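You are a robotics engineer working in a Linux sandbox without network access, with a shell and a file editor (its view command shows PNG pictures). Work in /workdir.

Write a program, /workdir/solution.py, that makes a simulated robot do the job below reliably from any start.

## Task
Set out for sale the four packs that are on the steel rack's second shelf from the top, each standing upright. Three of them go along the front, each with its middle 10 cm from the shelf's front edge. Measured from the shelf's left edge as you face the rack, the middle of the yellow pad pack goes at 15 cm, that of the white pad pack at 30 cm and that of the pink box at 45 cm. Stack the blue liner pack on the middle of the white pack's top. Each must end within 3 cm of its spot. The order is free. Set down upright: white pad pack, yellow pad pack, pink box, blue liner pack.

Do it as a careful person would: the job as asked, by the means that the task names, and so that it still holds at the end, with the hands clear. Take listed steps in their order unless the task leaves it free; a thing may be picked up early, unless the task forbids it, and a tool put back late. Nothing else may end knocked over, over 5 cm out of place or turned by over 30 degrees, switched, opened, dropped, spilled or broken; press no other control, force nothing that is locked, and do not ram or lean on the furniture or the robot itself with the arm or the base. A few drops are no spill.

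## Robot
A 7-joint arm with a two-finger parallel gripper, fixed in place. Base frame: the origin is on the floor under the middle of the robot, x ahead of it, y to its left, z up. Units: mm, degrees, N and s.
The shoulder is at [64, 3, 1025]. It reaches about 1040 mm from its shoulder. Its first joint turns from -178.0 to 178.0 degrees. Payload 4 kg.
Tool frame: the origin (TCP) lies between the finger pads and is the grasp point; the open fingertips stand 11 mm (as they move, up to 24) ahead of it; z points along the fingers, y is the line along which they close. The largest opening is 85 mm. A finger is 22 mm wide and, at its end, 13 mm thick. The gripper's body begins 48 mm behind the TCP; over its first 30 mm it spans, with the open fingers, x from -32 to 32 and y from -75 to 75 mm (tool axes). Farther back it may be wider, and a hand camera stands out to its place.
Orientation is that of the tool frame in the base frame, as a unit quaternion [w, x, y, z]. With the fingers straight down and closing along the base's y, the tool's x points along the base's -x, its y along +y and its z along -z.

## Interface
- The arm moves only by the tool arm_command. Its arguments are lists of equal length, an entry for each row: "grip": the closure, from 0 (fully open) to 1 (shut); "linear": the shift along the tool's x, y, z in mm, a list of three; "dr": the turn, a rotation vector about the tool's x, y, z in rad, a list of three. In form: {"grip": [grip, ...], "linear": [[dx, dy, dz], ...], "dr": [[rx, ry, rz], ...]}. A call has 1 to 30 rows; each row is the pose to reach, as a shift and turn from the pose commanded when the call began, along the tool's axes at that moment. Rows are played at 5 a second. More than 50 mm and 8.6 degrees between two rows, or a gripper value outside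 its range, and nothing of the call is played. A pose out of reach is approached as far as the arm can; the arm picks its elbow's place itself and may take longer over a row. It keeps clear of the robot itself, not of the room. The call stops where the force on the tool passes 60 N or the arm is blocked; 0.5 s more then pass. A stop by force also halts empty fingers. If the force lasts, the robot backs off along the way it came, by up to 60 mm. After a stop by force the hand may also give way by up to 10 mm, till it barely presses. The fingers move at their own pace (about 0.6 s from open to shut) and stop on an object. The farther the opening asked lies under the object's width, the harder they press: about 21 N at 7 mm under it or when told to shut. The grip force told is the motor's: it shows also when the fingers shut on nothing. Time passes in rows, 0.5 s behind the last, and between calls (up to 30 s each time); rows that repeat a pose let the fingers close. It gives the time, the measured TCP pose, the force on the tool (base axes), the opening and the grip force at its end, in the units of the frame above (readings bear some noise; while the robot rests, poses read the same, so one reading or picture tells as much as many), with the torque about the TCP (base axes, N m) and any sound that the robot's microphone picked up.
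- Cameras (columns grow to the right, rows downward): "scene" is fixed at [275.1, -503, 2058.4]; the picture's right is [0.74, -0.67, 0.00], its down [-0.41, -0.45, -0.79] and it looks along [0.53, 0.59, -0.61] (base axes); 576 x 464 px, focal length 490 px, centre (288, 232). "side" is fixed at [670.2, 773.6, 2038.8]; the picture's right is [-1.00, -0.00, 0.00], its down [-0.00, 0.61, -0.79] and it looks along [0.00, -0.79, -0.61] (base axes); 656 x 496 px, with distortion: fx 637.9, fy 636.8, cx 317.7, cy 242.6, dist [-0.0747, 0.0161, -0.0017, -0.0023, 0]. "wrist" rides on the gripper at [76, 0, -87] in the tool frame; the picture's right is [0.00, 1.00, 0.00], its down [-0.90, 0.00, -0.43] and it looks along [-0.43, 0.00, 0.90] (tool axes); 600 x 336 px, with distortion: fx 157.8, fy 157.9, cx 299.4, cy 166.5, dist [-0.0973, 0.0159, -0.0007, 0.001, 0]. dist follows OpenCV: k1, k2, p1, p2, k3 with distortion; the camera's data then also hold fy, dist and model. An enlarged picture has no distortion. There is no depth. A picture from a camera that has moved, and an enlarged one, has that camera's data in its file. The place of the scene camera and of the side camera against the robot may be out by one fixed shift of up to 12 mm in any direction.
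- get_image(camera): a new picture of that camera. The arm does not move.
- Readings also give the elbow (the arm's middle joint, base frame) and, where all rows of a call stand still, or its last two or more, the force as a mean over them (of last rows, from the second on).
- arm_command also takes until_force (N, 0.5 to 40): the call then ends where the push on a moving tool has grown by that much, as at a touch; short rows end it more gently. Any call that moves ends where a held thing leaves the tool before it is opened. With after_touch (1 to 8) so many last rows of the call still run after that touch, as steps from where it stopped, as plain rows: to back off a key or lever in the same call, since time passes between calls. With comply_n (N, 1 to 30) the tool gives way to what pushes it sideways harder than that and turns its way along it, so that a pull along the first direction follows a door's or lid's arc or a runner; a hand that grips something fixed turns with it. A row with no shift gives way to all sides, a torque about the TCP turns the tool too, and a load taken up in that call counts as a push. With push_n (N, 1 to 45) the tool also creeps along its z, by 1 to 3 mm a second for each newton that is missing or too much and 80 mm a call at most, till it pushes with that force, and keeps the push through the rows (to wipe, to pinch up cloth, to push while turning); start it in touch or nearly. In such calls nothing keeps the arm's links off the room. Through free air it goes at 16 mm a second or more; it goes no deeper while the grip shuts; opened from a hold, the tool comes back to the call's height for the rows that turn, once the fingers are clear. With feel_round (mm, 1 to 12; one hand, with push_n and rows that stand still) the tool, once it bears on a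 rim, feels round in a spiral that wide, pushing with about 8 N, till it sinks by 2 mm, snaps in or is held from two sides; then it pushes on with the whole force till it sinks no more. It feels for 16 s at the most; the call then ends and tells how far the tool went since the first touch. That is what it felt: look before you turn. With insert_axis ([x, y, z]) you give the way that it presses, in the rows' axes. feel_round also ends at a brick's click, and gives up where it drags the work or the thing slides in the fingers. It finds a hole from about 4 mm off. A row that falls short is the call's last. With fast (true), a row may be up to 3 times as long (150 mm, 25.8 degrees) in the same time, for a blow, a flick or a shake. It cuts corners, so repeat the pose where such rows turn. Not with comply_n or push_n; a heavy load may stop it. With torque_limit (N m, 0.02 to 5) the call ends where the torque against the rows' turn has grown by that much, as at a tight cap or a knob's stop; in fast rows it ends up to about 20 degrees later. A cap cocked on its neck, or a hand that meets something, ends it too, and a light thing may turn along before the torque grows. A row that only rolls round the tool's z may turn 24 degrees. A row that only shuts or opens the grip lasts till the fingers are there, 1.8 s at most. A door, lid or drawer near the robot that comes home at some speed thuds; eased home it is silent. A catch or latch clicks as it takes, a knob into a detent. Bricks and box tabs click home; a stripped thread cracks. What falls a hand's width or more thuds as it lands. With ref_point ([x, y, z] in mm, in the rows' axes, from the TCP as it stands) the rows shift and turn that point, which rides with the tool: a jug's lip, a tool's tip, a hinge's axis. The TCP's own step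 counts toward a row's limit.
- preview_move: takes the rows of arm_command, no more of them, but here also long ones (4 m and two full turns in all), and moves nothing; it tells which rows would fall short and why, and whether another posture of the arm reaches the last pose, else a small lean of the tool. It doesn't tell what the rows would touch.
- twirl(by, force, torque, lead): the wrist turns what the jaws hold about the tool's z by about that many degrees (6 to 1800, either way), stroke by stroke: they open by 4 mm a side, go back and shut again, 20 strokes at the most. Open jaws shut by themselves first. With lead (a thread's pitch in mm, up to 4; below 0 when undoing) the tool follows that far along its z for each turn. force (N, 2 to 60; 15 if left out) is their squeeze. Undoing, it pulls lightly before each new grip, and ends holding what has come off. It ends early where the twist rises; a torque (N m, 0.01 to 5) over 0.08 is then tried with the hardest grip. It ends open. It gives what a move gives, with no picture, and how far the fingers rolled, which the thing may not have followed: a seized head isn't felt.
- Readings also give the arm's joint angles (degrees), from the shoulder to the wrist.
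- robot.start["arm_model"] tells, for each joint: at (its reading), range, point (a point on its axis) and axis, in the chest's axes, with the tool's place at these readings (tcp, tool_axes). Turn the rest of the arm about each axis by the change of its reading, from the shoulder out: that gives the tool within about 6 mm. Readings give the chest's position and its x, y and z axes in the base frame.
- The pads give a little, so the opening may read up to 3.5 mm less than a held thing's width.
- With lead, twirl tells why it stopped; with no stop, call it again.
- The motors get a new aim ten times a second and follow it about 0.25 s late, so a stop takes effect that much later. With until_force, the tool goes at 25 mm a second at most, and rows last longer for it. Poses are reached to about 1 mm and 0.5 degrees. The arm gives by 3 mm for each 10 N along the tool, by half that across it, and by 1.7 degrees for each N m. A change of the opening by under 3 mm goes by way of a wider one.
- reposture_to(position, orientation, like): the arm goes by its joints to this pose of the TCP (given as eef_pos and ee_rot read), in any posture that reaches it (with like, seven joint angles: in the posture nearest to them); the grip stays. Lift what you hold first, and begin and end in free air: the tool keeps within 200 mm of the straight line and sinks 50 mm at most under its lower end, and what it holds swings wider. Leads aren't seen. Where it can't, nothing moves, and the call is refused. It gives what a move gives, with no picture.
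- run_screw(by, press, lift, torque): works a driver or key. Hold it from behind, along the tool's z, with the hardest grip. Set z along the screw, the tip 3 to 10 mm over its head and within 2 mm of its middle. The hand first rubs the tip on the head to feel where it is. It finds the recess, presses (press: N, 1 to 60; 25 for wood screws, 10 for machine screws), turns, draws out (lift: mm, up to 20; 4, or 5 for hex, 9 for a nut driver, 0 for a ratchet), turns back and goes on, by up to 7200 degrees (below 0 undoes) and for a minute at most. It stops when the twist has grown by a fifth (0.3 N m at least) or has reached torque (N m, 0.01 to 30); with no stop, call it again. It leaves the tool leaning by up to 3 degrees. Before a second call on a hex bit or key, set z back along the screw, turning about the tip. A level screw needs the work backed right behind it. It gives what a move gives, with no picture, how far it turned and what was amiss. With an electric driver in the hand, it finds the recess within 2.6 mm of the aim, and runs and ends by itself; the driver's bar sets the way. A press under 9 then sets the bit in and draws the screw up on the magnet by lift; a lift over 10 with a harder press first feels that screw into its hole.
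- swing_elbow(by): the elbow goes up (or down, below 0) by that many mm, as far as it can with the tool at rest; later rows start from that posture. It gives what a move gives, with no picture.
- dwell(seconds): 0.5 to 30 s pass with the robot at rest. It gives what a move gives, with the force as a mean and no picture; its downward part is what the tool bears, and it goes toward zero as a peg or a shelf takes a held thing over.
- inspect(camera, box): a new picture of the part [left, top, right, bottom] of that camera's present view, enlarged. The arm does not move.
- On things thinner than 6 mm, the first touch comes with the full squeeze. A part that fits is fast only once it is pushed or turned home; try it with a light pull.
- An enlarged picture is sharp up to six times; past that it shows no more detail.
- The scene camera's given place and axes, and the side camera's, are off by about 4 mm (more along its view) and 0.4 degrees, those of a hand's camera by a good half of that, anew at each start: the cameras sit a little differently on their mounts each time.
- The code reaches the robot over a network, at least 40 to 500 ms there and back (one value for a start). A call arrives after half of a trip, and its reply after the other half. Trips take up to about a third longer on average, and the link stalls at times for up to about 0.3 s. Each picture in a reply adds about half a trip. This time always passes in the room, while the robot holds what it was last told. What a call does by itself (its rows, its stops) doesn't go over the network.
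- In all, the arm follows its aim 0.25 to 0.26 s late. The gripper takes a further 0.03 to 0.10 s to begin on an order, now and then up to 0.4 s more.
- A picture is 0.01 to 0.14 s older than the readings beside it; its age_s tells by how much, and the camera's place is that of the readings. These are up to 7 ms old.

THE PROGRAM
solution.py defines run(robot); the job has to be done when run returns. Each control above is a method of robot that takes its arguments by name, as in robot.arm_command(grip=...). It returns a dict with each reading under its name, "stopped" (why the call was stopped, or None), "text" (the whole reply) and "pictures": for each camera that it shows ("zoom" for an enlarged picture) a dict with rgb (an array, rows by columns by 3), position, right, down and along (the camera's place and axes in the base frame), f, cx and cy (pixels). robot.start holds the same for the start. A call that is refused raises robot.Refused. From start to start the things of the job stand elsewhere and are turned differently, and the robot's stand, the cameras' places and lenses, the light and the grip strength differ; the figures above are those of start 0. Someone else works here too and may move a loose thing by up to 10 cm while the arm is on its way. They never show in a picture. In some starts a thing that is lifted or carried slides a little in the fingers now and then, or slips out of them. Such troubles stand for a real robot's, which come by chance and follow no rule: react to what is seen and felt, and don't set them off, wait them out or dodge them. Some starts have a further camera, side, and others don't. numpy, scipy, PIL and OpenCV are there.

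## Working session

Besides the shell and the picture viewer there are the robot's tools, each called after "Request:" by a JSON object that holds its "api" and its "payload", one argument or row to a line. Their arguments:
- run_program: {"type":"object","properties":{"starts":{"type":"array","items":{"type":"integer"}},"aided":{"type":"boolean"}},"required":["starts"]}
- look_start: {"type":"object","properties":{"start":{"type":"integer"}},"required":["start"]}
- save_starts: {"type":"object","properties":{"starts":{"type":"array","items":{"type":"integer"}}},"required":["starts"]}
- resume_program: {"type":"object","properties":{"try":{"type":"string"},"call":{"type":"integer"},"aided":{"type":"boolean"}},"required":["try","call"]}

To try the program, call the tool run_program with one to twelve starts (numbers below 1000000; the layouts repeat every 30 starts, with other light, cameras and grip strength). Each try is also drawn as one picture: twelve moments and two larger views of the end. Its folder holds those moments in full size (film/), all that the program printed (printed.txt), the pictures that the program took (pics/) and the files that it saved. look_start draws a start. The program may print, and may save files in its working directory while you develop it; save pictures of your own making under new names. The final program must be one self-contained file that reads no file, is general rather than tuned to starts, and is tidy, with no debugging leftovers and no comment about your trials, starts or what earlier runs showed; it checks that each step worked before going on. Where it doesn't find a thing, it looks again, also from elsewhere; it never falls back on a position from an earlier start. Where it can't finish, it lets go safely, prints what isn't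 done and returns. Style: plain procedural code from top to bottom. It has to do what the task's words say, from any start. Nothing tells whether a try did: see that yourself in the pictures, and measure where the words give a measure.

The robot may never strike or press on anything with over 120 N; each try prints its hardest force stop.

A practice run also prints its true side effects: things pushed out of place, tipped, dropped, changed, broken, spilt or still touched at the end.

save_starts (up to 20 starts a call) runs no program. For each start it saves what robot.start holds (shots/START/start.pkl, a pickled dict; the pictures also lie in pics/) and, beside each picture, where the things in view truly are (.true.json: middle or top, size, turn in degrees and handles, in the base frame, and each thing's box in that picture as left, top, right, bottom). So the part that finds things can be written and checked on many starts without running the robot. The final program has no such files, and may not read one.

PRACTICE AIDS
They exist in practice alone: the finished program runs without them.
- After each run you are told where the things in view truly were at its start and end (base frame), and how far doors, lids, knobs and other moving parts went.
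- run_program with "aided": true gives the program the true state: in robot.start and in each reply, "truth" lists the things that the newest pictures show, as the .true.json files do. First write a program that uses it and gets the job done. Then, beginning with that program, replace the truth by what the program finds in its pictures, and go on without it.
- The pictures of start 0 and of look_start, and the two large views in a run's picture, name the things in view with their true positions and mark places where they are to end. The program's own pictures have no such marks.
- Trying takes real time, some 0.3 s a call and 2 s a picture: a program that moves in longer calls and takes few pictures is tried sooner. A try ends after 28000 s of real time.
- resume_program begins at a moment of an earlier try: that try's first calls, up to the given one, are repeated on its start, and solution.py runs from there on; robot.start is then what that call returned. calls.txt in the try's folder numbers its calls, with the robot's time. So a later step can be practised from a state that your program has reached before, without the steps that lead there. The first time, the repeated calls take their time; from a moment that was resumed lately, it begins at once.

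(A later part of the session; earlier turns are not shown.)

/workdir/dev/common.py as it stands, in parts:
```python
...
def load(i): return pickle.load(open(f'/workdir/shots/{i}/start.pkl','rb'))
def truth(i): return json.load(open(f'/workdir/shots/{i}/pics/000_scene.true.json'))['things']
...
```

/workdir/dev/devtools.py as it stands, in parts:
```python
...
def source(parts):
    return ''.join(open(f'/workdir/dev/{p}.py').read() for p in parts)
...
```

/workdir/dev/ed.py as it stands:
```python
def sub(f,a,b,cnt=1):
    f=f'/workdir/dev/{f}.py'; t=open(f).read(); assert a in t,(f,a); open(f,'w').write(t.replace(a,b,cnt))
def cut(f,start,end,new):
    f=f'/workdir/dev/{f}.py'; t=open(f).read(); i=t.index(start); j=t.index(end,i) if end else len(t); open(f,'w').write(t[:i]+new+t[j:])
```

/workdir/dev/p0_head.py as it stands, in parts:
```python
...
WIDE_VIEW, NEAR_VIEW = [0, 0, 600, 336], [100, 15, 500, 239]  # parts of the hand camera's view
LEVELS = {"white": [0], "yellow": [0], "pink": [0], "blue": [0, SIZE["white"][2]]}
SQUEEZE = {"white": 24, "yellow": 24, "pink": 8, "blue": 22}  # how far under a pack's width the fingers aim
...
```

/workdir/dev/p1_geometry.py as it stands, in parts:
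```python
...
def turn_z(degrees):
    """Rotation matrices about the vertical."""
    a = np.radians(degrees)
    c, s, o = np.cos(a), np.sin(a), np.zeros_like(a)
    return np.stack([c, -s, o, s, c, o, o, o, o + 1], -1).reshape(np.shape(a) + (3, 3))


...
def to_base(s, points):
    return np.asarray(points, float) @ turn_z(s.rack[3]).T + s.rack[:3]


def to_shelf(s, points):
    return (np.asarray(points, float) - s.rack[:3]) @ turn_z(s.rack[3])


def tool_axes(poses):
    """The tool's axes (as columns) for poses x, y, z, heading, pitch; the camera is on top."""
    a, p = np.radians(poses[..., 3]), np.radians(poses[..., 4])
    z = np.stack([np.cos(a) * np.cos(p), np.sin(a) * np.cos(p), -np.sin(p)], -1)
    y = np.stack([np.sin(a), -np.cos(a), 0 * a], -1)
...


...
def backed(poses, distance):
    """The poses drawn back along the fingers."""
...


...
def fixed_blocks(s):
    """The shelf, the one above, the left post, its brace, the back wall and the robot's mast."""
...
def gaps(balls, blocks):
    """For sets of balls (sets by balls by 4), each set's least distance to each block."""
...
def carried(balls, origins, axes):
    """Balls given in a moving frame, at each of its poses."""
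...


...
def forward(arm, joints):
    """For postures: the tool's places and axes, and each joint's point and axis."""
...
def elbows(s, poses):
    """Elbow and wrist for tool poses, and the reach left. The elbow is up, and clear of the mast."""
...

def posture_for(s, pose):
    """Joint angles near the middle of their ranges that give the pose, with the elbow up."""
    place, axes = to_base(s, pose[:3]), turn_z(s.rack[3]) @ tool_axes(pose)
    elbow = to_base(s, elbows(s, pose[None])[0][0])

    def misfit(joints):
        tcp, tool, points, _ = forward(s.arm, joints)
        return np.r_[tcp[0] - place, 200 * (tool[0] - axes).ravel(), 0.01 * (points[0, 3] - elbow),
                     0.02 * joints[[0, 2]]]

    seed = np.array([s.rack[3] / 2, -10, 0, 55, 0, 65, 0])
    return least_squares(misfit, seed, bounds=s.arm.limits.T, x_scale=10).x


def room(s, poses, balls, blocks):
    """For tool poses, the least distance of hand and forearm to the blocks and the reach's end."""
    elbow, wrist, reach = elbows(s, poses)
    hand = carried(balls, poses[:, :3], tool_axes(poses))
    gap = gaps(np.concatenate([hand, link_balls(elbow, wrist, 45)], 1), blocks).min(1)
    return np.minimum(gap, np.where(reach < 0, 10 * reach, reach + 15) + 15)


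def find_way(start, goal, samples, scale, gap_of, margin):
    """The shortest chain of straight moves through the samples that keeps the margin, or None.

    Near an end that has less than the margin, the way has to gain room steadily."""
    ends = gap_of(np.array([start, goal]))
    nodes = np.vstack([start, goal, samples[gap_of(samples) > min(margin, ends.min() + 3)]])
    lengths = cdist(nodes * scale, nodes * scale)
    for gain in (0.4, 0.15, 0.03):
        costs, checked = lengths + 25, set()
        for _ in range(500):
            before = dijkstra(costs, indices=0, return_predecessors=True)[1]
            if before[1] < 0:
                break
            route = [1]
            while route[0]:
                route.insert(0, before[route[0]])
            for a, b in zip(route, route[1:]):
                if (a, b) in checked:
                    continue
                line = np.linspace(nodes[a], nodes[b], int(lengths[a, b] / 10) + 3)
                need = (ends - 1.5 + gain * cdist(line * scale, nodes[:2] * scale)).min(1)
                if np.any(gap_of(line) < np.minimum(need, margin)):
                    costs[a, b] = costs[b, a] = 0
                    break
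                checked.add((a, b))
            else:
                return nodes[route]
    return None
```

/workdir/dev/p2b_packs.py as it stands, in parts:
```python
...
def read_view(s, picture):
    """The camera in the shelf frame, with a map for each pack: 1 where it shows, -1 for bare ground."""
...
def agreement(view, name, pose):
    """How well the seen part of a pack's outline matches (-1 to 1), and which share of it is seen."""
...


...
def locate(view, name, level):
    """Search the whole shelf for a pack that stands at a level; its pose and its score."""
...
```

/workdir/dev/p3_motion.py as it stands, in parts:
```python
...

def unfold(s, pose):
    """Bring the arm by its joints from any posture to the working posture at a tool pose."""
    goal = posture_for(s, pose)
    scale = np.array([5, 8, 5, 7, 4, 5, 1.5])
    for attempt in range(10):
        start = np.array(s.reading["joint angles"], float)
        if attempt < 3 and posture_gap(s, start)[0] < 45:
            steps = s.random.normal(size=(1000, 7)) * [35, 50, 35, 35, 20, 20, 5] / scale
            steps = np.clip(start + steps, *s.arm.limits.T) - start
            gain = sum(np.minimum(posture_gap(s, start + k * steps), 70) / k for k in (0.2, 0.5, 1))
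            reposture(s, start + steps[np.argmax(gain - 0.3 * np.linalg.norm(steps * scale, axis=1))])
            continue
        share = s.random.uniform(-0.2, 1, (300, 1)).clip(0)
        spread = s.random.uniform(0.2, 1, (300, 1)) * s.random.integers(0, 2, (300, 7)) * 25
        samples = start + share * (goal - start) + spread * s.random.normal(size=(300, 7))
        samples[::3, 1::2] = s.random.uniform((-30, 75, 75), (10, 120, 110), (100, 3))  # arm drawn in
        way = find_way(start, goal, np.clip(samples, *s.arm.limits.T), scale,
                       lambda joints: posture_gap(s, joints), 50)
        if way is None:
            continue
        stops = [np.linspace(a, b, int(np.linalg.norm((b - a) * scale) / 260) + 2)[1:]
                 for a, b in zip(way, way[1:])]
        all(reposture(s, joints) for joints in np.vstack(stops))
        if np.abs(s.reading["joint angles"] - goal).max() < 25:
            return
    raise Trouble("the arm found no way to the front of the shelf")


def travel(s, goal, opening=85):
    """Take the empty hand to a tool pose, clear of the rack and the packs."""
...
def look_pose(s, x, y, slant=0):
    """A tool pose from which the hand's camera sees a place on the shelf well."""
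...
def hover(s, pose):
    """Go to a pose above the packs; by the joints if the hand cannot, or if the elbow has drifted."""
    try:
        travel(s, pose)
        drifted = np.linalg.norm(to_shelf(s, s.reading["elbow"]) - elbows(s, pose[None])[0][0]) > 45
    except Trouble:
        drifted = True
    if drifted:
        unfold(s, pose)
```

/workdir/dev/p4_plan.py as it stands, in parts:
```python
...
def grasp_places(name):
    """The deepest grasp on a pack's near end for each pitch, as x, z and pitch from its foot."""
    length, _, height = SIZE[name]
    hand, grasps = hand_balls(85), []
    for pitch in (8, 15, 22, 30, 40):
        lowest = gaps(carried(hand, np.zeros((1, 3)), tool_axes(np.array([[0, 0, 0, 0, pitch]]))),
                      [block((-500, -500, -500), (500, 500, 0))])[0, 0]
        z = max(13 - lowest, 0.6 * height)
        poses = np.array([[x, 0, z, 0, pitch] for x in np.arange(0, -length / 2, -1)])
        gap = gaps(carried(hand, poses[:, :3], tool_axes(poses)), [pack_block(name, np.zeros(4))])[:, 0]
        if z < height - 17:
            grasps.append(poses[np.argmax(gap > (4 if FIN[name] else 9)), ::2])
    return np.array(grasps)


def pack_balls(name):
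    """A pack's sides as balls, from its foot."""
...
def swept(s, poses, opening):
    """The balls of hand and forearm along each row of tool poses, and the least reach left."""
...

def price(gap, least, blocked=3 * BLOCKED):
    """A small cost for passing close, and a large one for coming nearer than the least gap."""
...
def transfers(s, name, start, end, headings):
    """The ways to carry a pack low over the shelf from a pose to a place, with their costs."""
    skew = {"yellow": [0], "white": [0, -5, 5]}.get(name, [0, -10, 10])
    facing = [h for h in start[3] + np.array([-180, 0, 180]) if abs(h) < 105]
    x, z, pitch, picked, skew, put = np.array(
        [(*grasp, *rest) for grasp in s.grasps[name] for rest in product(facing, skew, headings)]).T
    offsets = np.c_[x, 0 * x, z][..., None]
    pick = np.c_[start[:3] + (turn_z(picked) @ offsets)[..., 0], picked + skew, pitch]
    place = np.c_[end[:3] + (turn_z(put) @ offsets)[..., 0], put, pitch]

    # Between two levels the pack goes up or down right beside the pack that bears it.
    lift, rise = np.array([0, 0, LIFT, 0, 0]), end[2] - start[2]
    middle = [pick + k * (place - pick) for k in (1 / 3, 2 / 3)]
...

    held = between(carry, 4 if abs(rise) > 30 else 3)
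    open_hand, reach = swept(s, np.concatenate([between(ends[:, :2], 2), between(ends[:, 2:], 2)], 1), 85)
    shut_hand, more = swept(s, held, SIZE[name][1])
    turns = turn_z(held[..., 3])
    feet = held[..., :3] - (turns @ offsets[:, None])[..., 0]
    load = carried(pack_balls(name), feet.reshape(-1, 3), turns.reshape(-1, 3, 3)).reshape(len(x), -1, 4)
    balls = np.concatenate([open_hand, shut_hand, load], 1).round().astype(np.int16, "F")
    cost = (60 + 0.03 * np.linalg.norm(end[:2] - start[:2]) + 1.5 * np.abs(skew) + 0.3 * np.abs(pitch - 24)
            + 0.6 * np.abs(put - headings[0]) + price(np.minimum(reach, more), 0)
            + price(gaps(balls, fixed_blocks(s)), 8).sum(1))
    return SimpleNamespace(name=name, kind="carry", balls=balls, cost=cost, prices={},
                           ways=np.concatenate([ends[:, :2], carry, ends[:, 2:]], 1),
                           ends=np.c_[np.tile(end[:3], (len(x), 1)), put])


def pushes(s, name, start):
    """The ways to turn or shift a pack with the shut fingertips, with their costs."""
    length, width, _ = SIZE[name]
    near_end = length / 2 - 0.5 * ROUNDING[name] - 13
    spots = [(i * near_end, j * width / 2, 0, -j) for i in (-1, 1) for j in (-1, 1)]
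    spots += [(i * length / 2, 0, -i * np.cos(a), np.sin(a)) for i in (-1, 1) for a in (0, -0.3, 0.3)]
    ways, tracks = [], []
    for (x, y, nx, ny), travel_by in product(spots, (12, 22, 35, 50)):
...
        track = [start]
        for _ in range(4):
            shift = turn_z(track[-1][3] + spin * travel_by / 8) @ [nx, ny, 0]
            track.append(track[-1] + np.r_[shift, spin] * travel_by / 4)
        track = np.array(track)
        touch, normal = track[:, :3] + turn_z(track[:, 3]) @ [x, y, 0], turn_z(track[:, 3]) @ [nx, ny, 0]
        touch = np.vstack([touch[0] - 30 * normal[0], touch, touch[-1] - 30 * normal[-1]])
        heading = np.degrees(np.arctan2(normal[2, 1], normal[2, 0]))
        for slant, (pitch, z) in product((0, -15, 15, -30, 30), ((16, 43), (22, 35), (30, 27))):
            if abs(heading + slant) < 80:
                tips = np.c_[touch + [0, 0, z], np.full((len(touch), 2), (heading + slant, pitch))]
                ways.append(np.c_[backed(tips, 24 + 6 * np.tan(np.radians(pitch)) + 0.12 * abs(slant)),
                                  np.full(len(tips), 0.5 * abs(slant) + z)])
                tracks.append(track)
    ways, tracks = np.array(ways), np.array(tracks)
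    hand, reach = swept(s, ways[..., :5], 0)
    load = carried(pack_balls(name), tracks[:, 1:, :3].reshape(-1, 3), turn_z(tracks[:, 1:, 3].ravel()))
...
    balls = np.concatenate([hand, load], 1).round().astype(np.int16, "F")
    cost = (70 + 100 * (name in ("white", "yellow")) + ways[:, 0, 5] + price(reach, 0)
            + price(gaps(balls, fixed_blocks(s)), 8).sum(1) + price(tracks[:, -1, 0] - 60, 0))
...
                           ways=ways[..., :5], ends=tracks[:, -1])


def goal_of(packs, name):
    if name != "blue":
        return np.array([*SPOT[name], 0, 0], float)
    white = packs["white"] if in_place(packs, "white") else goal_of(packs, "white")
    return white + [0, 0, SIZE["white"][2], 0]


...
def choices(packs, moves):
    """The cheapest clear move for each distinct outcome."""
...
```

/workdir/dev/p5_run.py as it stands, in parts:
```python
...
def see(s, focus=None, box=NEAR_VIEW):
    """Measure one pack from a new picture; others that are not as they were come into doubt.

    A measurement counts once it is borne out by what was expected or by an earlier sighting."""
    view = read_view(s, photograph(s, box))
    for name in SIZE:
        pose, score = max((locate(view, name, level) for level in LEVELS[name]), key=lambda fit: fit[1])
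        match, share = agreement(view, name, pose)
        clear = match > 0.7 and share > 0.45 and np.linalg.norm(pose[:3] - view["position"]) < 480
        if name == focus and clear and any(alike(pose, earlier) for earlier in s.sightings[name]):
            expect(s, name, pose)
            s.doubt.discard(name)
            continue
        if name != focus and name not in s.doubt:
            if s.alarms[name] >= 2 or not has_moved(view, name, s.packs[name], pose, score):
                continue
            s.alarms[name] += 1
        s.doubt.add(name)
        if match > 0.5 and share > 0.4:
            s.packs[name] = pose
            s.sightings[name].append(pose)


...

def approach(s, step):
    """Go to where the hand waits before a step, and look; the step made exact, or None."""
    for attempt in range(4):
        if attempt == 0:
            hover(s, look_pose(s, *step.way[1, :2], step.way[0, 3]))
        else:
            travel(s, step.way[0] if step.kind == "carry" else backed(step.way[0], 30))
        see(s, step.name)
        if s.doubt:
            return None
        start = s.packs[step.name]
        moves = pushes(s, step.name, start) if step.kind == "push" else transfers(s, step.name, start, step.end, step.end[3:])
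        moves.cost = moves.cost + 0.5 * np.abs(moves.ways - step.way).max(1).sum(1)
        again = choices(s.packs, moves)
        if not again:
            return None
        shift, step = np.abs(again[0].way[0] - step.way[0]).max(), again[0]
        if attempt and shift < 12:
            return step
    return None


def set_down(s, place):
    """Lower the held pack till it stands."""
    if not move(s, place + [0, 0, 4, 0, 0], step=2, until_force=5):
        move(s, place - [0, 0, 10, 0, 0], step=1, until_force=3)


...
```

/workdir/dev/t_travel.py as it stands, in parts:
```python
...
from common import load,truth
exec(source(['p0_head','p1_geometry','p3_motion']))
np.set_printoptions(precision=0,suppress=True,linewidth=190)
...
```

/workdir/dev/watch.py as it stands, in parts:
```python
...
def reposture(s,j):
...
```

```bash
cd /workdir; cat /tmp/syn.txt | cut -c1-200; grep -A9 PUSH runs/011_start6/events.txt | cut -c1-250;  grep -A5 PUSH runs/011_start12/events.txt | cut -c1-250; grep -B9 -A5 PUSH runs/011_start19/events.txt | cut -c1-250; ls runs/011_start6/film
```

```text
20 5s n=6 208MB  w:c[290,-300,0](75) y(74) w(73) b(82) p(89)
21 10s n=9 270MB  y:c[290,-240,0](80) p:c[90,-660,0](93) b:p[284,-583,-21](122) w:c[90,-420,0](74) y(76) w(69) b(84) p(71)
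22 14s n=37 282MB  w:c[290,-300,0](70) y(86) y:c[190,-120,0](68) p(74) p:c[90,-360,0](70) b:p[250,-546,106](128) p:c[90,-540,-25](85) b:c[290,-420,0](97) w(71) b(90) p(70) y(68)
23 9s n=9 282MB  w:c[290,-300,0](73) p:c[90,-780,-25](87) y(74) b:p[268,-538,27](136) b:p[297,-519,3](132) w(73) b(104) p(77)
24 11s n=10 282MB  y:c[290,-300,0](76) p:p[133,-632,-20](129) p:c[90,-720,0](74) w:c[90,-600,0](84) b:p[246,-548,9](135) y(76) w(75) b(93) p(80)
25 13s n=7 282MB  w:c[290,-300,0](75) p:p[95,-620,127](99) y(85) w(72) b(77) p(70)
26 8s n=8 282MB  p:c[90,-720,0](72) w:c[290,-300,0](73) b:p[241,-525,-42](133) y(74) w(73) b(96) p(73)
27 17s n=9 306MB  y:c[290,-300,25](88) p:c[90,-720,0](95) w:c[90,-600,0](82) b:p[267,-585,10](99) y(84) w(74) b(85) p(73)
28 26s n=10 318MB  y:c[290,-240,0](75) p:p[96,-655,-19](106) w:p[181,-75,12](213) b:p[291,-565,2](133) w:c[90,-360,0](80) y(79) w(67) b(95) p(71)
29 11s n=6 318MB  w:c[290,-300,0](72) y(74) w(71) b(76) p(71)
30 19s n=9 318MB  y:c[290,-240,0](74) p:c[90,-720,0](76) w:c[90,-540,0](79) b:p[290,-576,-1](111) y(71) w(72) b(81) p(80)
31 29s n=10 318MB  y:c[290,-180,0](91) p:c[90,-780,0](71) w:p[176,-57,19](221) w:c[90,-180,0](91) b:p[260,-599,13](134) w(69) b(99) y(92) p(77)
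32 8s n=7 318MB  w:c[290,-300,0](76) p:c[90,-660,0](67) y(73) w(73) b(102) p(71)
33 6s n=7 318MB  w:c[290,-300,0](72) p:c[90,-720,0](70) y(74) w(71) b(76) p(73)
34 15s n=9 318MB  y:c[290,-180,0](86) p:c[90,-720,0](97) w:p[135,-78,19](202) b:p[308,-567,13](108) w(73) y(88) b(77) p(73)
35 10s n=7 318MB  w:c[290,-300,0](75) y(76) b:p[302,-552,3](113) w(72) b(81) p(71)
36 9s n=8 318MB  w:c[290,-300,0](72) y:c[90,-120,0](75) b:c[90,-420,0](95) w(71) b(75) p(72) y(66)
37 29s n=60 440MB FAIL [-540. -200. -352.]{'w': ([ 149., -111.,    0.,    0.]), 'y': ([  77., -439.,    0.,    0.]), 'p': ([  97., -602.,    0.,   87.]), 'b': ([ 227., -560.,    0.,  -71.])} w:c[290,-
38 8s n=7 440MB  p:p[158,-670,-1](117) w:c[290,-300,0](71) y(74) w(71) b(75) p(75)
39 6s n=7 440MB  w:c[290,-300,0](74) y(74) p:c[90,-720,0](78) w(73) b(96) p(73)
40 10s n=13 440MB  y:c[290,-360,0](87) b:p[291,-558,-24](128) w:c[90,-480,0](73) y(84) w(70) b(85) p(70)
41 5s n=7 440MB  w:c[290,-300,0](80) p:c[90,-720,0](69) y(73) w(73) b(97) p(73)
42 10s n=9 440MB  w:c[290,-300,0](71) p:p[113,-559,108](114) y(80) p:c[190,-420,0](72) p:c[290,-420,0](81) w(71) b(101) p(83)
43 13s n=8 440MB  w:c[290,-300,0](72) p:p[162,-624,132](114) p:p[196,-660,170](129) y(73) w(73) b(82) p(78)
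44 7s n=7 440MB  w:c[290,-300,0](76) y(73) p:c[90,-720,0](76) w(73) b(103) p(80)
45 5s n=7 440MB  w:c[290,-300,0](80) p:c[90,-780,0](93) y(84) w(72) b(80) p(75)
46 8s n=8 440MB  p:c[90,-780,0](76) w:c[290,-300,0](72) y(74) b:p[301,-502,10](133) w(73) b(88) p(77)
47 5s n=6 440MB  w:c[290,-300,0](82) y(79) w(71) b(92) p(70)
48 7s n=8 440MB  w:c[290,-300,0](72) p:c[90,-600,0](66) y(74) b:c[290,-480,0](87) w(71) b(76) p(69)
49 15s n=9 440MB  y:c[290,-240,0](80) w:c[90,-540,0](79) b:p[287,-570,-46](130) p:p[167,-641,137](107) y(71) w(74) b(88) p(71)
50 12s n=6 440MB  w:c[290,-300,0](93) y(73) w(71) b(85) p(90)
51 9s n=8 440MB  w:c[290,-300,0](73) p:p[164,-627,116](103) y(74) p:p[187,-670,154](113) w(73) b(86) p(74)
52 9s n=8 440MB  w:c[290,-300,0](74) p:c[90,-720,0](68) b:p[272,-497,-28](151) y(74) w(73) b(95) p(73)
53 6s n=7 440MB  w:c[290,-300,0](75) p:c[190,-780,0](78) y(73) w(71) b(85) p(75)
54 14s n=8 440MB  p:c[90,-720,0](68) w:c[290,-300,0](74) b:p[274,-488,148](103) y(77) w(72) b(78) p(73)
55 15s n=8 440MB  p:c[90,-720,0](69) w:p[193,-78,19](209) w:c[290,-300,0](72) y(77) w(72) b(77) p(73)
56 8s n=9 440MB  y:c[290,-300,-25](89) p:c[90,-660,0](73) w:c[90,-540,0](77) b:p[283,-556,-12](133) y(72) w(72) b(81) p(77)
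57 8s n=16 440MB FAIL [-540. -200. -352.]{'w': ([ 148., -146.,    0.,    0.]), 'y': ([ 125., -452.,    0.,    0.]), 'p': ([ 102., -630.,    0.,  -13.]), 'b': ([ 263., -552.,    0.,  -29.])} w:c[290,-3
58 12s n=9 440MB  y:c[290,-180,0](86) p:c[90,-720,-25](83) w:p[156,-76,19](207) b:p[262,-570,6](99) w(77) y(72) b(81) p(73)
59 29s n=60 440MB FAIL [-540. -400. -352.]{'w': ([141., -81.,   0.,   0.]), 'y': ([  80., -451.,    0.,    0.]), 'p': ([  87., -630.,    0.,  -89.]), 'b': ([ 276., -566.,    0.,   78.])} w:c[290,-300,
PUSH blue [ 239. -510.    0.   79.] -> [ 271. -544.    0.    9.] cost 135 from [ 189. -466.   51.  -16.   16.] to [ 270. -503.   51.  -16.   16.]
   grip 0 -> 0.0 25.1 F [0.6, 0.3, -0.2] None 
   move {'until_force': 6} at [ 270. -500.   54.  -16.   16.] w 0.0 21.1 F [0.0, 1.9, 4.4] q [ -1.  36.   4.  25.  14.  46. -15.] elb [ 2.  9. -1.] None 
   move {} at [ 251. -466.   59.  -16.   16.] w 0.0 24.9 F [-0.2, 0.2, -0.9] q [  4.  32.   7.  31.  18.  45. -20.] elb [-2. 13. -0.] None 
   move {} at [  72. -542.  175.    0.   15.] w 0.0 25.2 F [1.2, -0.2, 0.4] q [-31.  15. -12.  36. -21.  59.  20.] elb [ 4. 25.  6.] None 
   grip 85 -> 85.2 0.0 F [-0.2, -0.5, 0.9] None 
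 see#21 t=147 blue at [  72. -542.  175.    0.   15.] doubt ['blue'] w[ 3. -1.  1.]k y[-1. -1. -1.]k p[-2. -1. -0.]k [blue now [ 301. -538.  -24.   58.   -1.]] b[-19.   2.   8.]Z!
 see#22 t=149 blue at [  83. -535.  175.    0.   15.] doubt ['blue'] w[ 3. -1.  1.]k y[-1. -1. -1.]k p[-2. -1. -0.]k b[-19.   2.   7.]Z!
 see#23 t=151 blue at [  83. -535.  175.    0.   15.] doubt ['blue'] w[ 3. -1.  1.]k y[-1. -1. -1.]k p[-2. -1. -0.]k b[-18.   2.   4.]Z!
 see#24 t=155 None at [-110. -243.  176.    0.   22.] doubt ['blue'] w[ 3. -1.  1.]k y[-1. -1. -1.]k p[-2. -1. -0.]k b[-30.  20. -32.]Z!
PUSH pink [ 105. -562.    0.  -88.] -> [ 108. -611.    0.  -50.] cost 126 from [  87. -497.   46.  -56.   22.] to [  65. -556.   46.  -56.   22.]
   grip 0 -> 0.0 22.8 F [-0.3, 0.2, 0.4] None 
   move {'until_force': 6} at [  66. -555.   48.  -56.   22.] w 0.0 21.9 F [-0.3, -0.7, 0.1] q [ 20.  23.  21.  43.  48.  75. -55.] elb [-5. 27.  1.] None 
   move {} at [  46. -516.   55.  -56.   22.] w 0.0 21.7 F [0.4, -0.1, 0.2] q [ 26.  22.  21.  44.  51.  79. -57.] elb [-4. 19. -2.] None 
   move {} at [ -93. -610.  174.   -0.   22.] w 0.0 21.5 F [0.5, 0.0, 0.6] q [-11.   7.  57.  40. -63.  88.  38.] elb [73. 87.  6.] None 
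   grip 85 -> 85.1 0.0 F [0.3, -0.1, -0.6] None 
--
PUSH blue [ 251. -542.    0.  -66.] -> [ 272. -587.    0.  -31.] cost 134 from [ 207. -478.   51.  -36.   16.] to [ 204. -544.   51.  -36.   16.]
   grip 0 -> 0.2 20.7 F [0.1, -0.9, -0.6] None 
   move {'until_force': 6} at [ 206. -543.   50.  -36.   16.] w 0.2 16.9 F [0.1, -0.3, -0.1] q [  5.  31.   5.  34.  44.  55. -43.] elb [-1. 11.  1.] None 
   move {} at [ 175. -513.   54.  -36.   16.] w 0.2 20.2 F [0.8, 0.0, 0.0] q [ 10.  26.   7.  43.  47.  55. -48.] elb [-3. 12. -1.] None 
   move {} at [  73. -587.  176.   -0.   15.] w 0.2 20.9 F [-0.4, -0.3, -0.5] q [-41.  20. -25.  30. -16.  61.  21.] elb [ 3. 13.  2.] None 
   grip 85 -> 85.1 0.0 F [-0.4, -0.2, 0.0] None 
   reposture [-88. -26. -48.  46. -41.  89. -26.] -> [-90. -41. -47.  25. -42.  90. -26.] True [-155.  -45.  150.  -10.   15.] t 82.6
 see#11 t=83 white at [-155.  -45.  150.  -10.   15.] doubt [] w[-7. -1. -5.] y[-3. -1. -2.]k p[-3. -1. -1.]k b[-5. -2.  1.]k
PLAN w:p[151. -78.  23.](206) w:c[ 290. -300.    0.](76) y(74) w(74) b(84) p(70)
   reposture [-74. -12. -88.  41. -11.  70.  -5.] -> [-62.  11. -86.  43. -14.  79.  -8.] True [-112. -219.  140.   47.   28.] t 95.2
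   reposture [-62.  11. -84.  43. -16.  79.  -7.] -> [-31.   8. -65.  43.   1.  77. -13.] True [ -91. -175.  110.   37.   33.] t 97.3
   reposture [-33.   9. -68.  43.   3.  77. -14.] -> [ -1.   6. -45.  42.  17.  75. -18.] True [ -96. -139.  124.   27.   31.] t 99.5
   reposture [ -4.   6. -50.  42.  19.  76. -19.] -> [ 30.   3. -25.  42.  34.  74. -24.] True [-123. -117.  175.   20.   22.] t 101.6
 see#12 t=102 white at [-123. -117.  175.   20.   22.] doubt [] w[-6. -0.  0.] y[-3. -1. -2.]k p[-3. -1. -1.]k b[-5. -2.  1.]k
 see#13 t=105 white at [-43. -60.  58.  -4.  30.] doubt [] w[-12.   4.  -0.] y[-3. -1. -2.]k p[-3. -1. -1.]k b[-5. -2.  1.]k
PUSH white [ 97. -66.   0.  -0.] -> [147. -69.   0.  27.] cost 213 from [  6. -64.  41.  -4.  30.] to [ 63. -99.  41.  -4.  30.]
   grip 0 -> 0.0 29.0 F [0.4, -0.1, -0.8] None 
   move {'until_force': 6} at [  63. -100.   41.   -4.   30.] w 0.0 28.5 F [-1.1, 0.7, 0.5] q [ 38.  31. -20.  25.  56.  82. -40.] elb [ 32. -34.  -3.] None 
   move {} at [  22. -104.   50.   -4.   30.] w 0.0 29.0 F [0.2, -0.7, -0.2] q [ 39.  25. -20.  33.  56.  82. -44.] elb [ 43. -41.   1.] None 
   move {} at [-52. -71. 175.  -0.  15.] w 0.0 28.3 F [-0.1, 0.0, -0.5] q [ 55.  22. -15.  25.  68.  82. -41.] elb [ 44. -31.   2.] None 
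   grip 85 -> 85.2 0.1 F [-0.3, 0.0, 0.8] None 
00_0s.png
01_25s.png
02_73s.png
03_97s.png
04_128s.png
05_178s.png
06_281s.png
07_383s.png
08_510s.png
09_640s.png
10_898s.png
11_1041s.png
```

View /workdir/runs/011_start6/film.png

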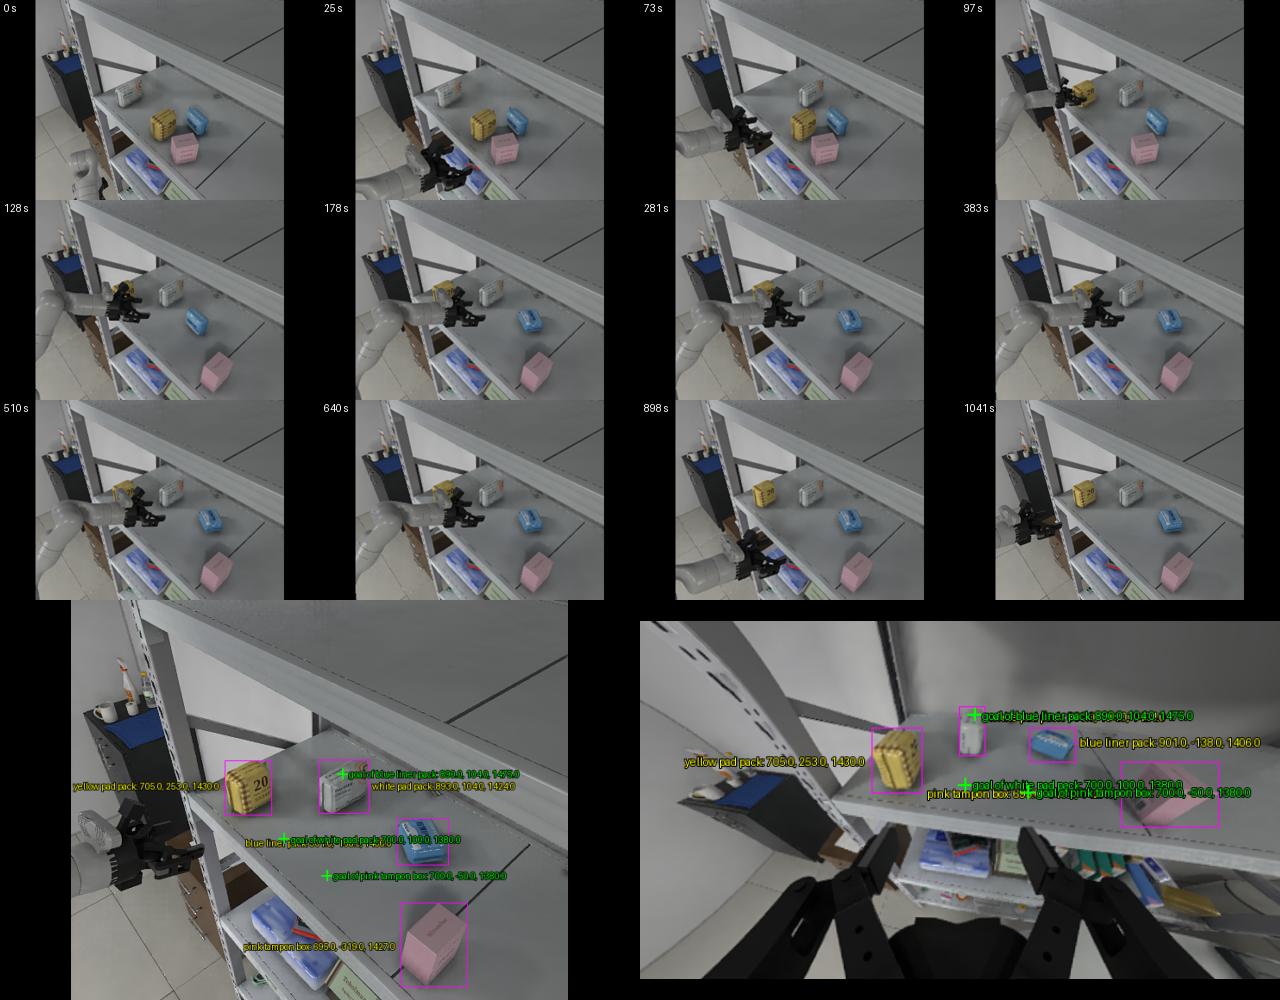

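```bash
cd /workdir; grep -A12 PUSH runs/011_start12/events.txt | grep -E 'PUSH|now' | cut -c1-250; grep -A14 PUSH runs/011_start19/events.txt | grep -E 'PUSH|now'| cut -c1-250; head -24 runs/011_start19/events.txt | cut -c1-200; python - <<'E'
import json
for t in json.load(open('/workdir/shots/6/pics/000_scene.true.json')) if False else []: pass
import glob,pickle
import sys; sys.path.insert(0,'/workdir/dev')
from common import truth
for t in truth(6):
    if 'blue' in t['name'] or 'pink' in t['name']: print(t)
E
```

```text
PUSH pink [ 105. -562.    0.  -88.] -> [ 108. -611.    0.  -50.] cost 126 from [  87. -497.   46.  -56.   22.] to [  65. -556.   46.  -56.   22.]
 see#21 t=154 pink at [ -93. -610.  174.   -0.   22.] doubt [] w[1. 1. 1.]k y[-1.  2. -2.]k [pink now [ 106. -611.   -1.  -53.   -1.]] p[-2.  1. -1.] b[-2.  2.  3.]k
PUSH blue [ 251. -542.    0.  -66.] -> [ 272. -587.    0.  -31.] cost 134 from [ 207. -478.   51.  -36.   16.] to [ 204. -544.   51.  -36.   16.]
 see#27 t=204 blue at [  73. -587.  176.   -0.   15.] doubt [] w[1. 1. 1.]k y[-1.  2. -2.]k p[-2.  1. -0.]k [blue now [ 271. -591.   -1.  -35.   -1.]] b[-2.  3.  3.]
PUSH white [ 97. -66.   0.  -0.] -> [147. -69.   0.  27.] cost 213 from [  6. -64.  41.  -4.  30.] to [ 63. -99.  41.  -4.  30.]
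 see#14 t=119 white at [-51. -71. 175.  -0.  15.] doubt [] [white now [153. -78.  -1.  18.  -1.]] w[-2.  5.  7.] y[-3. -1. -2.]k p[-3. -1. -1.]k b[-5. -2.  1.]k
 see#5 t=17 None at [-100. -226.  176.  -10.   22.] doubt ['blue', 'pink', 'white', 'yellow'] w[-31. -14.   5.] y[-2. -0. -3.] p[-4.  1.  3.] b[-8.  1. -4.]
 see#6 t=22 white at [-139. -154.  176.   20.   22.] doubt ['blue', 'pink', 'white', 'yellow'] w[-6. -1.  2.] y[-2. -3. -2.] p[-4.  1.  3.]k b[-8.  2.  0.]
 see#7 t=25 yellow at [-127. -453.  176.    0.   22.] doubt ['blue', 'pink', 'white'] w[-29. -18.  -6.] y[-3. -1. -2.] p[-4. -1. -1.] b[-6. -1.  0.]
   reposture [-18.   8.  51.  38. -64.  89.  37.] -> [-40.   6.  17.  38. -53.  84.  35.] True [ -91. -613.  175.    0.   22.] t 30.6
 see#8 t=31 pink at [ -91. -613.  175.    0.   22.] doubt ['blue', 'white'] w[-29. -18.  -6.]k y[-3. -1. -2.]k p[-3. -1. -1.] b[-4. -2.  4.]
   reposture [-14.  11.  14.  32. -27.  73.  17.] -> [-19.  11.   4.  32. -23.  72.  16.] True [  19. -509.  175.   -0.   22.] t 34.5
 see#9 t=34 blue at [  19. -509.  175.   -0.   22.] doubt ['white'] w[-29. -18.  -6.]k y[-3. -1. -2.]k p[-3. -1. -1.]k b[-5. -2.  1.]
 see#10 t=39 white at [-139. -155.  175.   20.   22.] doubt [] w[-5. -1.  4.] y[-3. -1. -2.]k p[-3. -1. -1.]k b[-5. -2.  1.]k
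PLAN w:p[139. -73.  23.](200) w:c[ 290. -300.    0.](79) y(74) w(74) b(84) p(70)
   reposture [ 12.  -3. -31.  47.  22.  71. -18.] -> [-20.  -0. -36.  61.   1.  77. -21.] True [ -87. -268.   -6.   15.   47.] t 70.9
   reposture [  0.  -1. -16.  62.   0.  76. -20.] -> [-52.   2. -42.  75. -21.  82. -23.] True [-114. -372. -125.   36.   60.] t 74.0
   reposture [-40.   1. -28.  76. -22.  83. -22.] -> [-85.   4. -47.  89. -42.  88. -26.] True [-158. -440. -161.   52.   45.] t 76.7
   reposture [-83.   4. -46.  89. -42.  88. -26.] -> [-86. -11. -47.  68. -42.  89. -26.] True [-120. -407.   -8.   16.   46.] t 78.5
   reposture [-85. -11. -47.  68. -41.  88. -26.] -> [-88. -26. -47.  46. -42.  89. -26.] True [-123. -266.  119.   -5.   32.] t 80.2
   reposture [-88. -26. -48.  46. -41.  89. -26.] -> [-90. -41. -47.  25. -42.  90. -26.] True [-155.  -45.  150.  -10.   15.] t 82.6
 see#11 t=83 white at [-155.  -45.  150.  -10.   15.] doubt [] w[-7. -1. -5.] y[-3. -1. -2.]k p[-3. -1. -1.]k b[-5. -2.  1.]k
PLAN w:p[151. -78.  23.](206) w:c[ 290. -300.    0.](76) y(74) w(74) b(84) p(70)
   reposture [-74. -12. -88.  41. -11.  70.  -5.] -> [-62.  11. -86.  43. -14.  79.  -8.] True [-112. -219.  140.   47.   28.] t 95.2
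   reposture [-62.  11. -84.  43. -16.  79.  -7.] -> [-31.   8. -65.  43.   1.  77. -13.] True [ -91. -175.  110.   37.   33.] t 97.3
   reposture [-33.   9. -68.  43.   3.  77. -14.] -> [ -1.   6. -45.  42.  17.  75. -18.] True [ -96. -139.  124.   27.   31.] t 99.5
   reposture [ -4.   6. -50.  42.  19.  76. -19.] -> [ 30.   3. -25.  42.  34.  74. -24.] True [-123. -117.  175.   20.   22.] t 101.6
 see#12 t=102 white at [-123. -117.  175.   20.   22.] doubt [] w[-6. -0.  0.] y[-3. -1. -2.]k p[-3. -1. -1.]k b[-5. -2.  1.]k
 see#13 t=105 white at [-43. -60.  58.  -4.  30.] doubt [] w[-12.   4.  -0.] y[-3. -1. -2.]k p[-3. -1. -1.]k b[-5. -2.  1.]k
PUSH white [ 97. -66.   0.  -0.] -> [147. -69.   0.  27.] cost 213 from [  6. -64.  41.  -4.  30.] to [ 63. -99.  41.  -4.  30.]
{'name': 'pink tampon box', 'centre': [684.0, -178.0, 1427.0], 'size': [85.0, 58.0, 100.0], 'yaw': -28.0, 'tilt': 0, 'foot_top_z': [1377.0, 1477.0], 'box': [314, 307, 379, 383]}
{'name': 'blue liner pack', 'centre': [840.0, -109.0, 1418.0], 'size': [119.0, 59.0, 82.0], 'yaw': -101.0, 'tilt': 0, 'foot_top_z': [1377.0, 1459.0], 'box': [349, 248, 402, 316]}
```

```bash
cd /workdir; sed -n 17,42p runs/011_start19/calls.txt | cut -c1-220; python - <<'E'
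import sys; sys.path.insert(0,'/workdir/dev')
from devtools import *
exec(source(['p0_head','p1_geometry','p2a_rack','p2b_packs']))
np.set_printoptions(precision=2,suppress=True,linewidth=190)
import glob
for r,ns in (('011_start6',range(5,32)),('011_start12',range(5,45))):
  for n in ns:
    try: D=pickle.load(open(f'runs/{r}/see{n:03d}.pkl','rb'))
    except: continue
    name=D['focus']
    if name in (None,'white'): continue
    s=SimpleNamespace(rack=D['rack'],camera=D['camera']); v=read_view(s,D['pic'])
    pose,sc=max((locate(v,name,l) for l in LEVELS[name]),key=lambda f:f[1])
    print(r[4:],n,name,np.array([*agreement(v,name,pose),sc/v['maps'][name].clip(0).sum()]),end=' | ')
E
```

```text
17 33.3 s arm_command
18 34.5 s reposture_to
19 34.5 s inspect
20 38.8 s arm_command
21 38.8 s inspect
22 70.9 s reposture_to
23 74.0 s reposture_to
24 76.7 s reposture_to
25 78.5 s reposture_to
26 80.2 s reposture_to
27 82.6 s reposture_to
28 82.7 s inspect
29 93.4 s arm_command
30 95.2 s reposture_to
31 97.3 s reposture_to
32 99.5 s reposture_to
33 101.6 s reposture_to
34 101.7 s inspect
35 104.6 s arm_command
36 104.7 s inspect
37 107.1 s arm_command
38 113.5 s arm_command
39 115.2 s arm_command
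40 117.0 s arm_command
41 118.6 s arm_command
42 118.7 s inspect
start6 7 yellow [0.96 1.02 0.97] | start6 8 pink [0.99 1.03 0.97] | start6 9 blue [0.96 1.04 0.97] | start6 13 yellow [0.97 1.02 0.98] | start6 14 yellow [0.98 1.01 0.99] | start6 15 yellow [0.97 1.   0.98] | start6 16 pink [0.99 1.04 0.98] | start6 17 pink [1.   1.02 0.98] | start6 18 pink [1.   1.02 0.99] | start6 19 blue [0.96 1.03 0.97] | start6 20 blue [0.97 0.99 0.98] | start6 21 blue [0.66 0.94 0.77] | start6 22 blue [0.68 0.94 0.79] | start6 23 blue [0.68 0.94 0.78] | start6 25 blue [0.69 0.93 0.78] | start6 26 blue [0.71 0.94 0.82] | start6 27 blue [0.7  0.95 0.81] | start6 28 blue [0.69 0.94 0.79] | start6 29 blue [0.68 0.94 0.79] | start12 7 yellow [0.96 1.03 0.97] | start12 8 pink [1.   1.02 0.97] | start12 9 blue [0.94 1.01 0.97] | start12 16 yellow [0.98 1.03 0.98] | start12 17 yellow [0.98 1.02 0.98] | start12 18 yellow [0.98 1.   0.98] | start12 19 pink [0.99 1.04 0.99] | start12 20 pink [1.   1.02 0.99] | start12 21 pink [1.   1.02 0.99] | start12 22 pink [0.99 1.04 0.98] | start12 23 pink [1.   1.02 0.99] | start12 24 pink [1.   1.02 0.99] | start12 25 blue [0.91 1.03 0.95] | start12 26 blue [0.93 1.   0.94] | start12 27 blue [0.92 1.03 0.96] | start12 31 blue [0.95 1.03 0.97] | start12 32 blue [0.94 1.01 0.97] | start12 33 blue [0.8  1.01 0.88] | start12 34 pink [0.99 1.04 0.95] | start12 35 pink [1.   1.02 0.99] | start12 36 pink [1.   1.02 0.97] | start12 38 yellow [0.97 1.03 0.96] | start12 39 pink [0.99 1.04 0.97] | start12 40 blue [0.83 1.02 0.85] | 
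```

```bash
cd /workdir; python - <<'E'
import sys; sys.path.insert(0,'dev')
from ed import *
cut('p4_plan','def pushes(','def goal_of(','''def pushes(s, name, start):
    """The ways to turn or shift a pack with the shut fingertips, with their costs.

    The rounded packs would roll over if pushed from the side, so they are pushed on an end."""
    length, width, _ = SIZE[name]
    spots = [(i * length / 2, 0, -i * np.cos(a), np.sin(a)) for i in (-1, 1) for a in (0, -0.3, 0.3)]
    if not FIN[name]:
        spots += [(i * (length / 2 - 14), j * width / 2, 0, -j) for i in (-1, 1) for j in (-1, 1)]
    ways, tracks, costs = [], [], []
    for (x, y, nx, ny), distance in product(spots, (15, 28, 42, 58, 76)):
        spin = np.degrees((x * ny - y * nx) / (0.3 * np.hypot(length, width)) ** 2)
        track = [start]
        for _ in range(4):
            shift = turn_z(track[-1][3] + spin * distance / 8) @ [nx, ny, 0]
            track.append(track[-1] + np.r_[shift, spin] * distance / 4)
        track = np.array(track)
        inward = turn_z(track[:, 3]) @ ([0, ny, 0] if y else [np.sign(nx), 0, 0])
        tips = track[:, :3] + turn_z(track[:, 3]) @ [x, y, 0] - 14 * inward
        tips = np.vstack([tips[0] - 30 * inward[0], tips, tips[-1] - 22 * inward[-1]])
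        for heading, (pitch, z) in product(range(-70, 71, 10), ((16, 46), (22, 40), (30, 33))):
            slant = np.degrees(np.arccos((inward @ turn_z(heading)[:, 0]).clip(-1, 1))).max()
            if slant < (45 if y else 88) and not (y and z > 40) and abs(spin * distance) < 75:
                ways.append(backed(np.c_[tips + [0, 0, z], np.full((len(tips), 2), (heading, pitch))], 14))
                tracks.append(track)
                costs.append(60 + z + 0.4 * slant + 0.3 * distance + 60 * bool(y) + 60 * (name in ("white", "yellow")))
    ways, tracks = np.array(ways), np.array(tracks)
    hand, reach = swept(s, ways, 0)
    load = carried(pack_balls(name), tracks[:, 1:, :3].reshape(-1, 3), turn_z(tracks[:, 1:, 3].ravel()))
    load = load.reshape(len(ways), -1, 4) + [0, 0, LIFT, -6]
    balls = np.concatenate([hand, load], 1).round().astype(np.int16, "F")
    cost = costs + price(reach, 0) + price(gaps(balls, fixed_blocks(s)), 8).sum(1) + price(tracks[:, -1, 0] - 60, 0)
    return SimpleNamespace(name=name, kind="push", balls=balls, cost=cost, prices={}, ways=ways, ends=tracks[:, -1])


''')
sub('p4_plan','''    """The deepest grasp on a pack's near end for each pitch, as x, z and pitch from its foot."""''','''    """Grasps on a pack's near end as x, z, pitch and cost: the deepest for each pitch, and a short one."""''')
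sub('p4_plan','''            grasps.append(poses[np.argmax(gap > (4 if FIN[name] else 9)), ::2])
    return np.array(grasps)''','''            grasps.append([*poses[np.argmax(gap > (4 if FIN[name] else 9)), ::2], 0.3 * abs(pitch - 24)])
    return np.array(grasps + [[20 - length / 2, *grasps[0][1:3], 50]])''')
sub('p4_plan','x, z, pitch, picked, skew, put =','x, z, pitch, awkward, picked, skew, put =')
sub('p4_plan','+ 0.3 * np.abs(pitch - 24)\n','+ awkward\n')
sub('p0_head','"blue": [0, SIZE["white"][2]]}','"blue": [0, 92]}')
sub('p1_geometry','for _ in range(500):','for _ in range(250):')
cut('p1_geometry','def posture_for(','def room(','''def posture_for(s, pose):
    """Joint angles that give a tool pose with the elbow up, the shoulder's near their present ones."""
    place, axes = to_base(s, pose[:3]), turn_z(s.rack[3]) @ tool_axes(pose)
    elbow, now = to_base(s, elbows(s, pose[None])[0][0]), np.array(s.reading["joint angles"])

    def misfit(joints):
        tcp, tool, points, _ = forward(s.arm, joints)
        return np.r_[tcp[0] - place, 200 * (tool[0] - axes).ravel(), 0.02 * (points[0, 3] - elbow),
                     0.015 * joints[[0, 2]], 0.01 * (joints - now)[[0, 2]]]

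    seeds = [[s.rack[3] / 2, -10, 0, 55, 0, 65, 0], [*now[:3].clip(-100, 100), 55, 0, 65, 0]]
    found = [least_squares(misfit, seed, bounds=s.arm.limits.T, x_scale=10) for seed in seeds]
    return min(found, key=lambda result: result.cost).x


''')
sub('p3_motion','''        all(reposture(s, joints) for joints in np.vstack(stops))
        if np.abs(s.reading["joint angles"] - goal).max() < 25:
            return
''','''        if all(reposture(s, joints) for joints in np.vstack(stops)) and elbow_drift(s, pose) < 150:
            return
''')
sub('p3_motion','def unfold(','''def elbow_drift(s, pose):
    return np.linalg.norm(to_shelf(s, s.reading["elbow"]) - elbows(s, pose[None])[0][0])


def unfold(''')
sub('p3_motion','drifted = np.linalg.norm(to_shelf(s, s.reading["elbow"]) - elbows(s, pose[None])[0][0]) > 45','drifted = elbow_drift(s, pose) > 55')
cut('p5_run','def approach(','def set_down(','''def approach(s, step):
    """Go to where the hand waits before a step, and look; the step made exact, or None."""
    for attempt in range(4):
        if attempt == 0:
            hover(s, look_pose(s, *s.packs[step.name][:2] - [30, 0]))
        else:
            travel(s, step.way[0] if step.kind == "carry" else backed(step.way[0], 45))
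        see(s, None if attempt and step.kind == "push" else step.name)
        if s.doubt:
            return None
        start = s.packs[step.name]
        moves = pushes(s, step.name, start) if step.kind == "push" else transfers(s, step.name, start, step.end, step.end[3:])
        moves.cost = moves.cost + 0.5 * np.abs(moves.ways - step.way).max(1).sum(1)
        again = choices(s.packs, moves)
        if not again:
            return None
        shift, step = np.abs(again[0].way[0] - step.way[0]).max(), again[0]
        if attempt and shift < 12:
            return step
    return None


''')
sub('p5_run','clear = match > 0.7 and','clear = match > 0.75 and')
E
(timeout 570 python dev/t_plan.py 1 6 16 2 14 37 57 59 22 24 27 31 > /tmp/a.txt 2>&1 & timeout 570 python dev/t_plan.py 19 12 18 13 7 5 21 23 28 30 43 51 > /tmp/b.txt 2>&1; wait); cat /tmp/a.txt /tmp/b.txt | cut -c1-330
```

```text
1 20s n=8 290MB  p:c[90,-660,0](67) w:p[171,-80,15](168) w:c[290,-300,0](75) y(74) w(73) b(79) p(71)
6 29s n=8 349MB  p:c[90,-720,0](78) w:c[290,-300,0](74) y(74) b:p[265,-440,26](160) w(73) b(86) p(73)
16 18s n=7 349MB  w:c[290,-300,0](71) p:p[196,-613,-11](136) y(74) w(71) b(75) p(73)
2 19s n=8 349MB  w:c[290,-300,0](71) p:p[128,-612,-20](149) y(76) b:c[90,-480,0](83) w(71) b(77) p(77)
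14 19s n=7 349MB  w:p[197,-55,15](182) w:c[290,-300,0](97) y(77) w(72) b(85) p(89)
37 34s n=9 349MB  y:c[290,-240,0](79) p:p[98,-658,130](134) b:p[239,-600,-41](136) w:c[90,-420,0](75) y(75) w(69) b(143) p(73)
57 9s n=6 349MB  w:c[290,-300,0](74) y(74) w(73) b(130) p(72)
59 38s n=19 349MB FAIL [-540. -400. -352.]{'w': ([141., -81.,   0.,   0.]), 'y': ([  80., -451.,    0.,    0.]), 'p': ([  87., -630.,    0.,  -89.]), 'b': ([ 276., -566.,    0.,   78.])} w:c[290,-300,0](93) y(74) w(73)
22 25s n=12 349MB  w:c[290,-240,25](86) y(86) p:c[90,-300,0](78) b:p[221,-620,128](171) p:c[290,-420,0](79) w(73) b(99) p(83)
24 30s n=10 349MB  y:c[290,-300,0](76) p:p[100,-662,125](150) p:c[90,-720,0](73) w:c[90,-420,0](73) b:p[248,-483,28](164) y(83) w(69) b(152) p(80)
27 31s n=9 377MB  w:c[290,-240,25](85) y(79) p:c[90,-660,0](93) b:p[227,-608,120](131) w(71) b(79) p(71)
31 22s n=9 377MB  y:c[290,-180,0](91) p:c[90,-780,0](71) w:p[169,-57,15](178) b:p[284,-513,9](152) w(102) y(92) b(82) p(77)
19 18s n=7 272MB  w:p[137,-75,15](167) w:c[290,-300,0](78) y(74) w(73) b(80) p(70)
12 36s n=9 378MB  y:c[290,-360,0](76) p:p[123,-636,-31](137) b:p[267,-585,-39](134) w:c[90,-480,0](73) y(84) w(70) b(105) p(71)
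18 24s n=8 378MB  y:c[290,-300,-25](91) b:p[248,-588,126](156) w:c[90,-420,0](73) y(72) w(69) b(89) p(81)
13 18s n=7 378MB  w:c[290,-300,0](74) p:p[127,-702,-80](145) y(73) w(71) b(107) p(106)
7 20s n=7 378MB  w:c[290,-300,0](83) y(79) p:c[90,-720,0](83) w(71) b(75) p(73)
5 28s n=8 378MB  y:c[290,-300,25](92) b:p[212,-588,104](153) w:c[90,-480,0](80) y(84) w(72) b(106) p(71)
21 23s n=9 378MB  y:c[290,-240,0](80) p:c[90,-660,0](93) w:c[90,-360,0](72) b:p[278,-577,-26](148) y(82) w(67) b(84) p(71)
23 20s n=9 378MB  y:c[290,-300,0](77) p:c[90,-720,0](75) b:p[304,-491,3](146) w:c[90,-480,0](74) y(76) w(70) b(103) p(80)
28 36s n=10 378MB  y:c[290,-240,0](75) p:p[64,-685,125](150) w:p[174,-74,8](166) w:c[90,-360,0](82) b:p[313,-492,11](141) y(79) w(67) b(78) p(72)
30 25s n=9 378MB  p:c[90,-720,0](76) y:c[290,-240,0](74) w:c[90,-360,0](74) b:p[301,-473,16](157) y(72) w(67) b(79) p(80)
43 20s n=8 378MB  w:c[290,-300,0](72) p:p[155,-629,117](190) p:p[173,-667,149](142) y(73) w(73) b(82) p(74)
51 19s n=8 378MB  w:c[290,-300,0](73) p:p[170,-623,127](189) p:p[208,-666,171](154) y(74) w(73) b(83) p(74)
```

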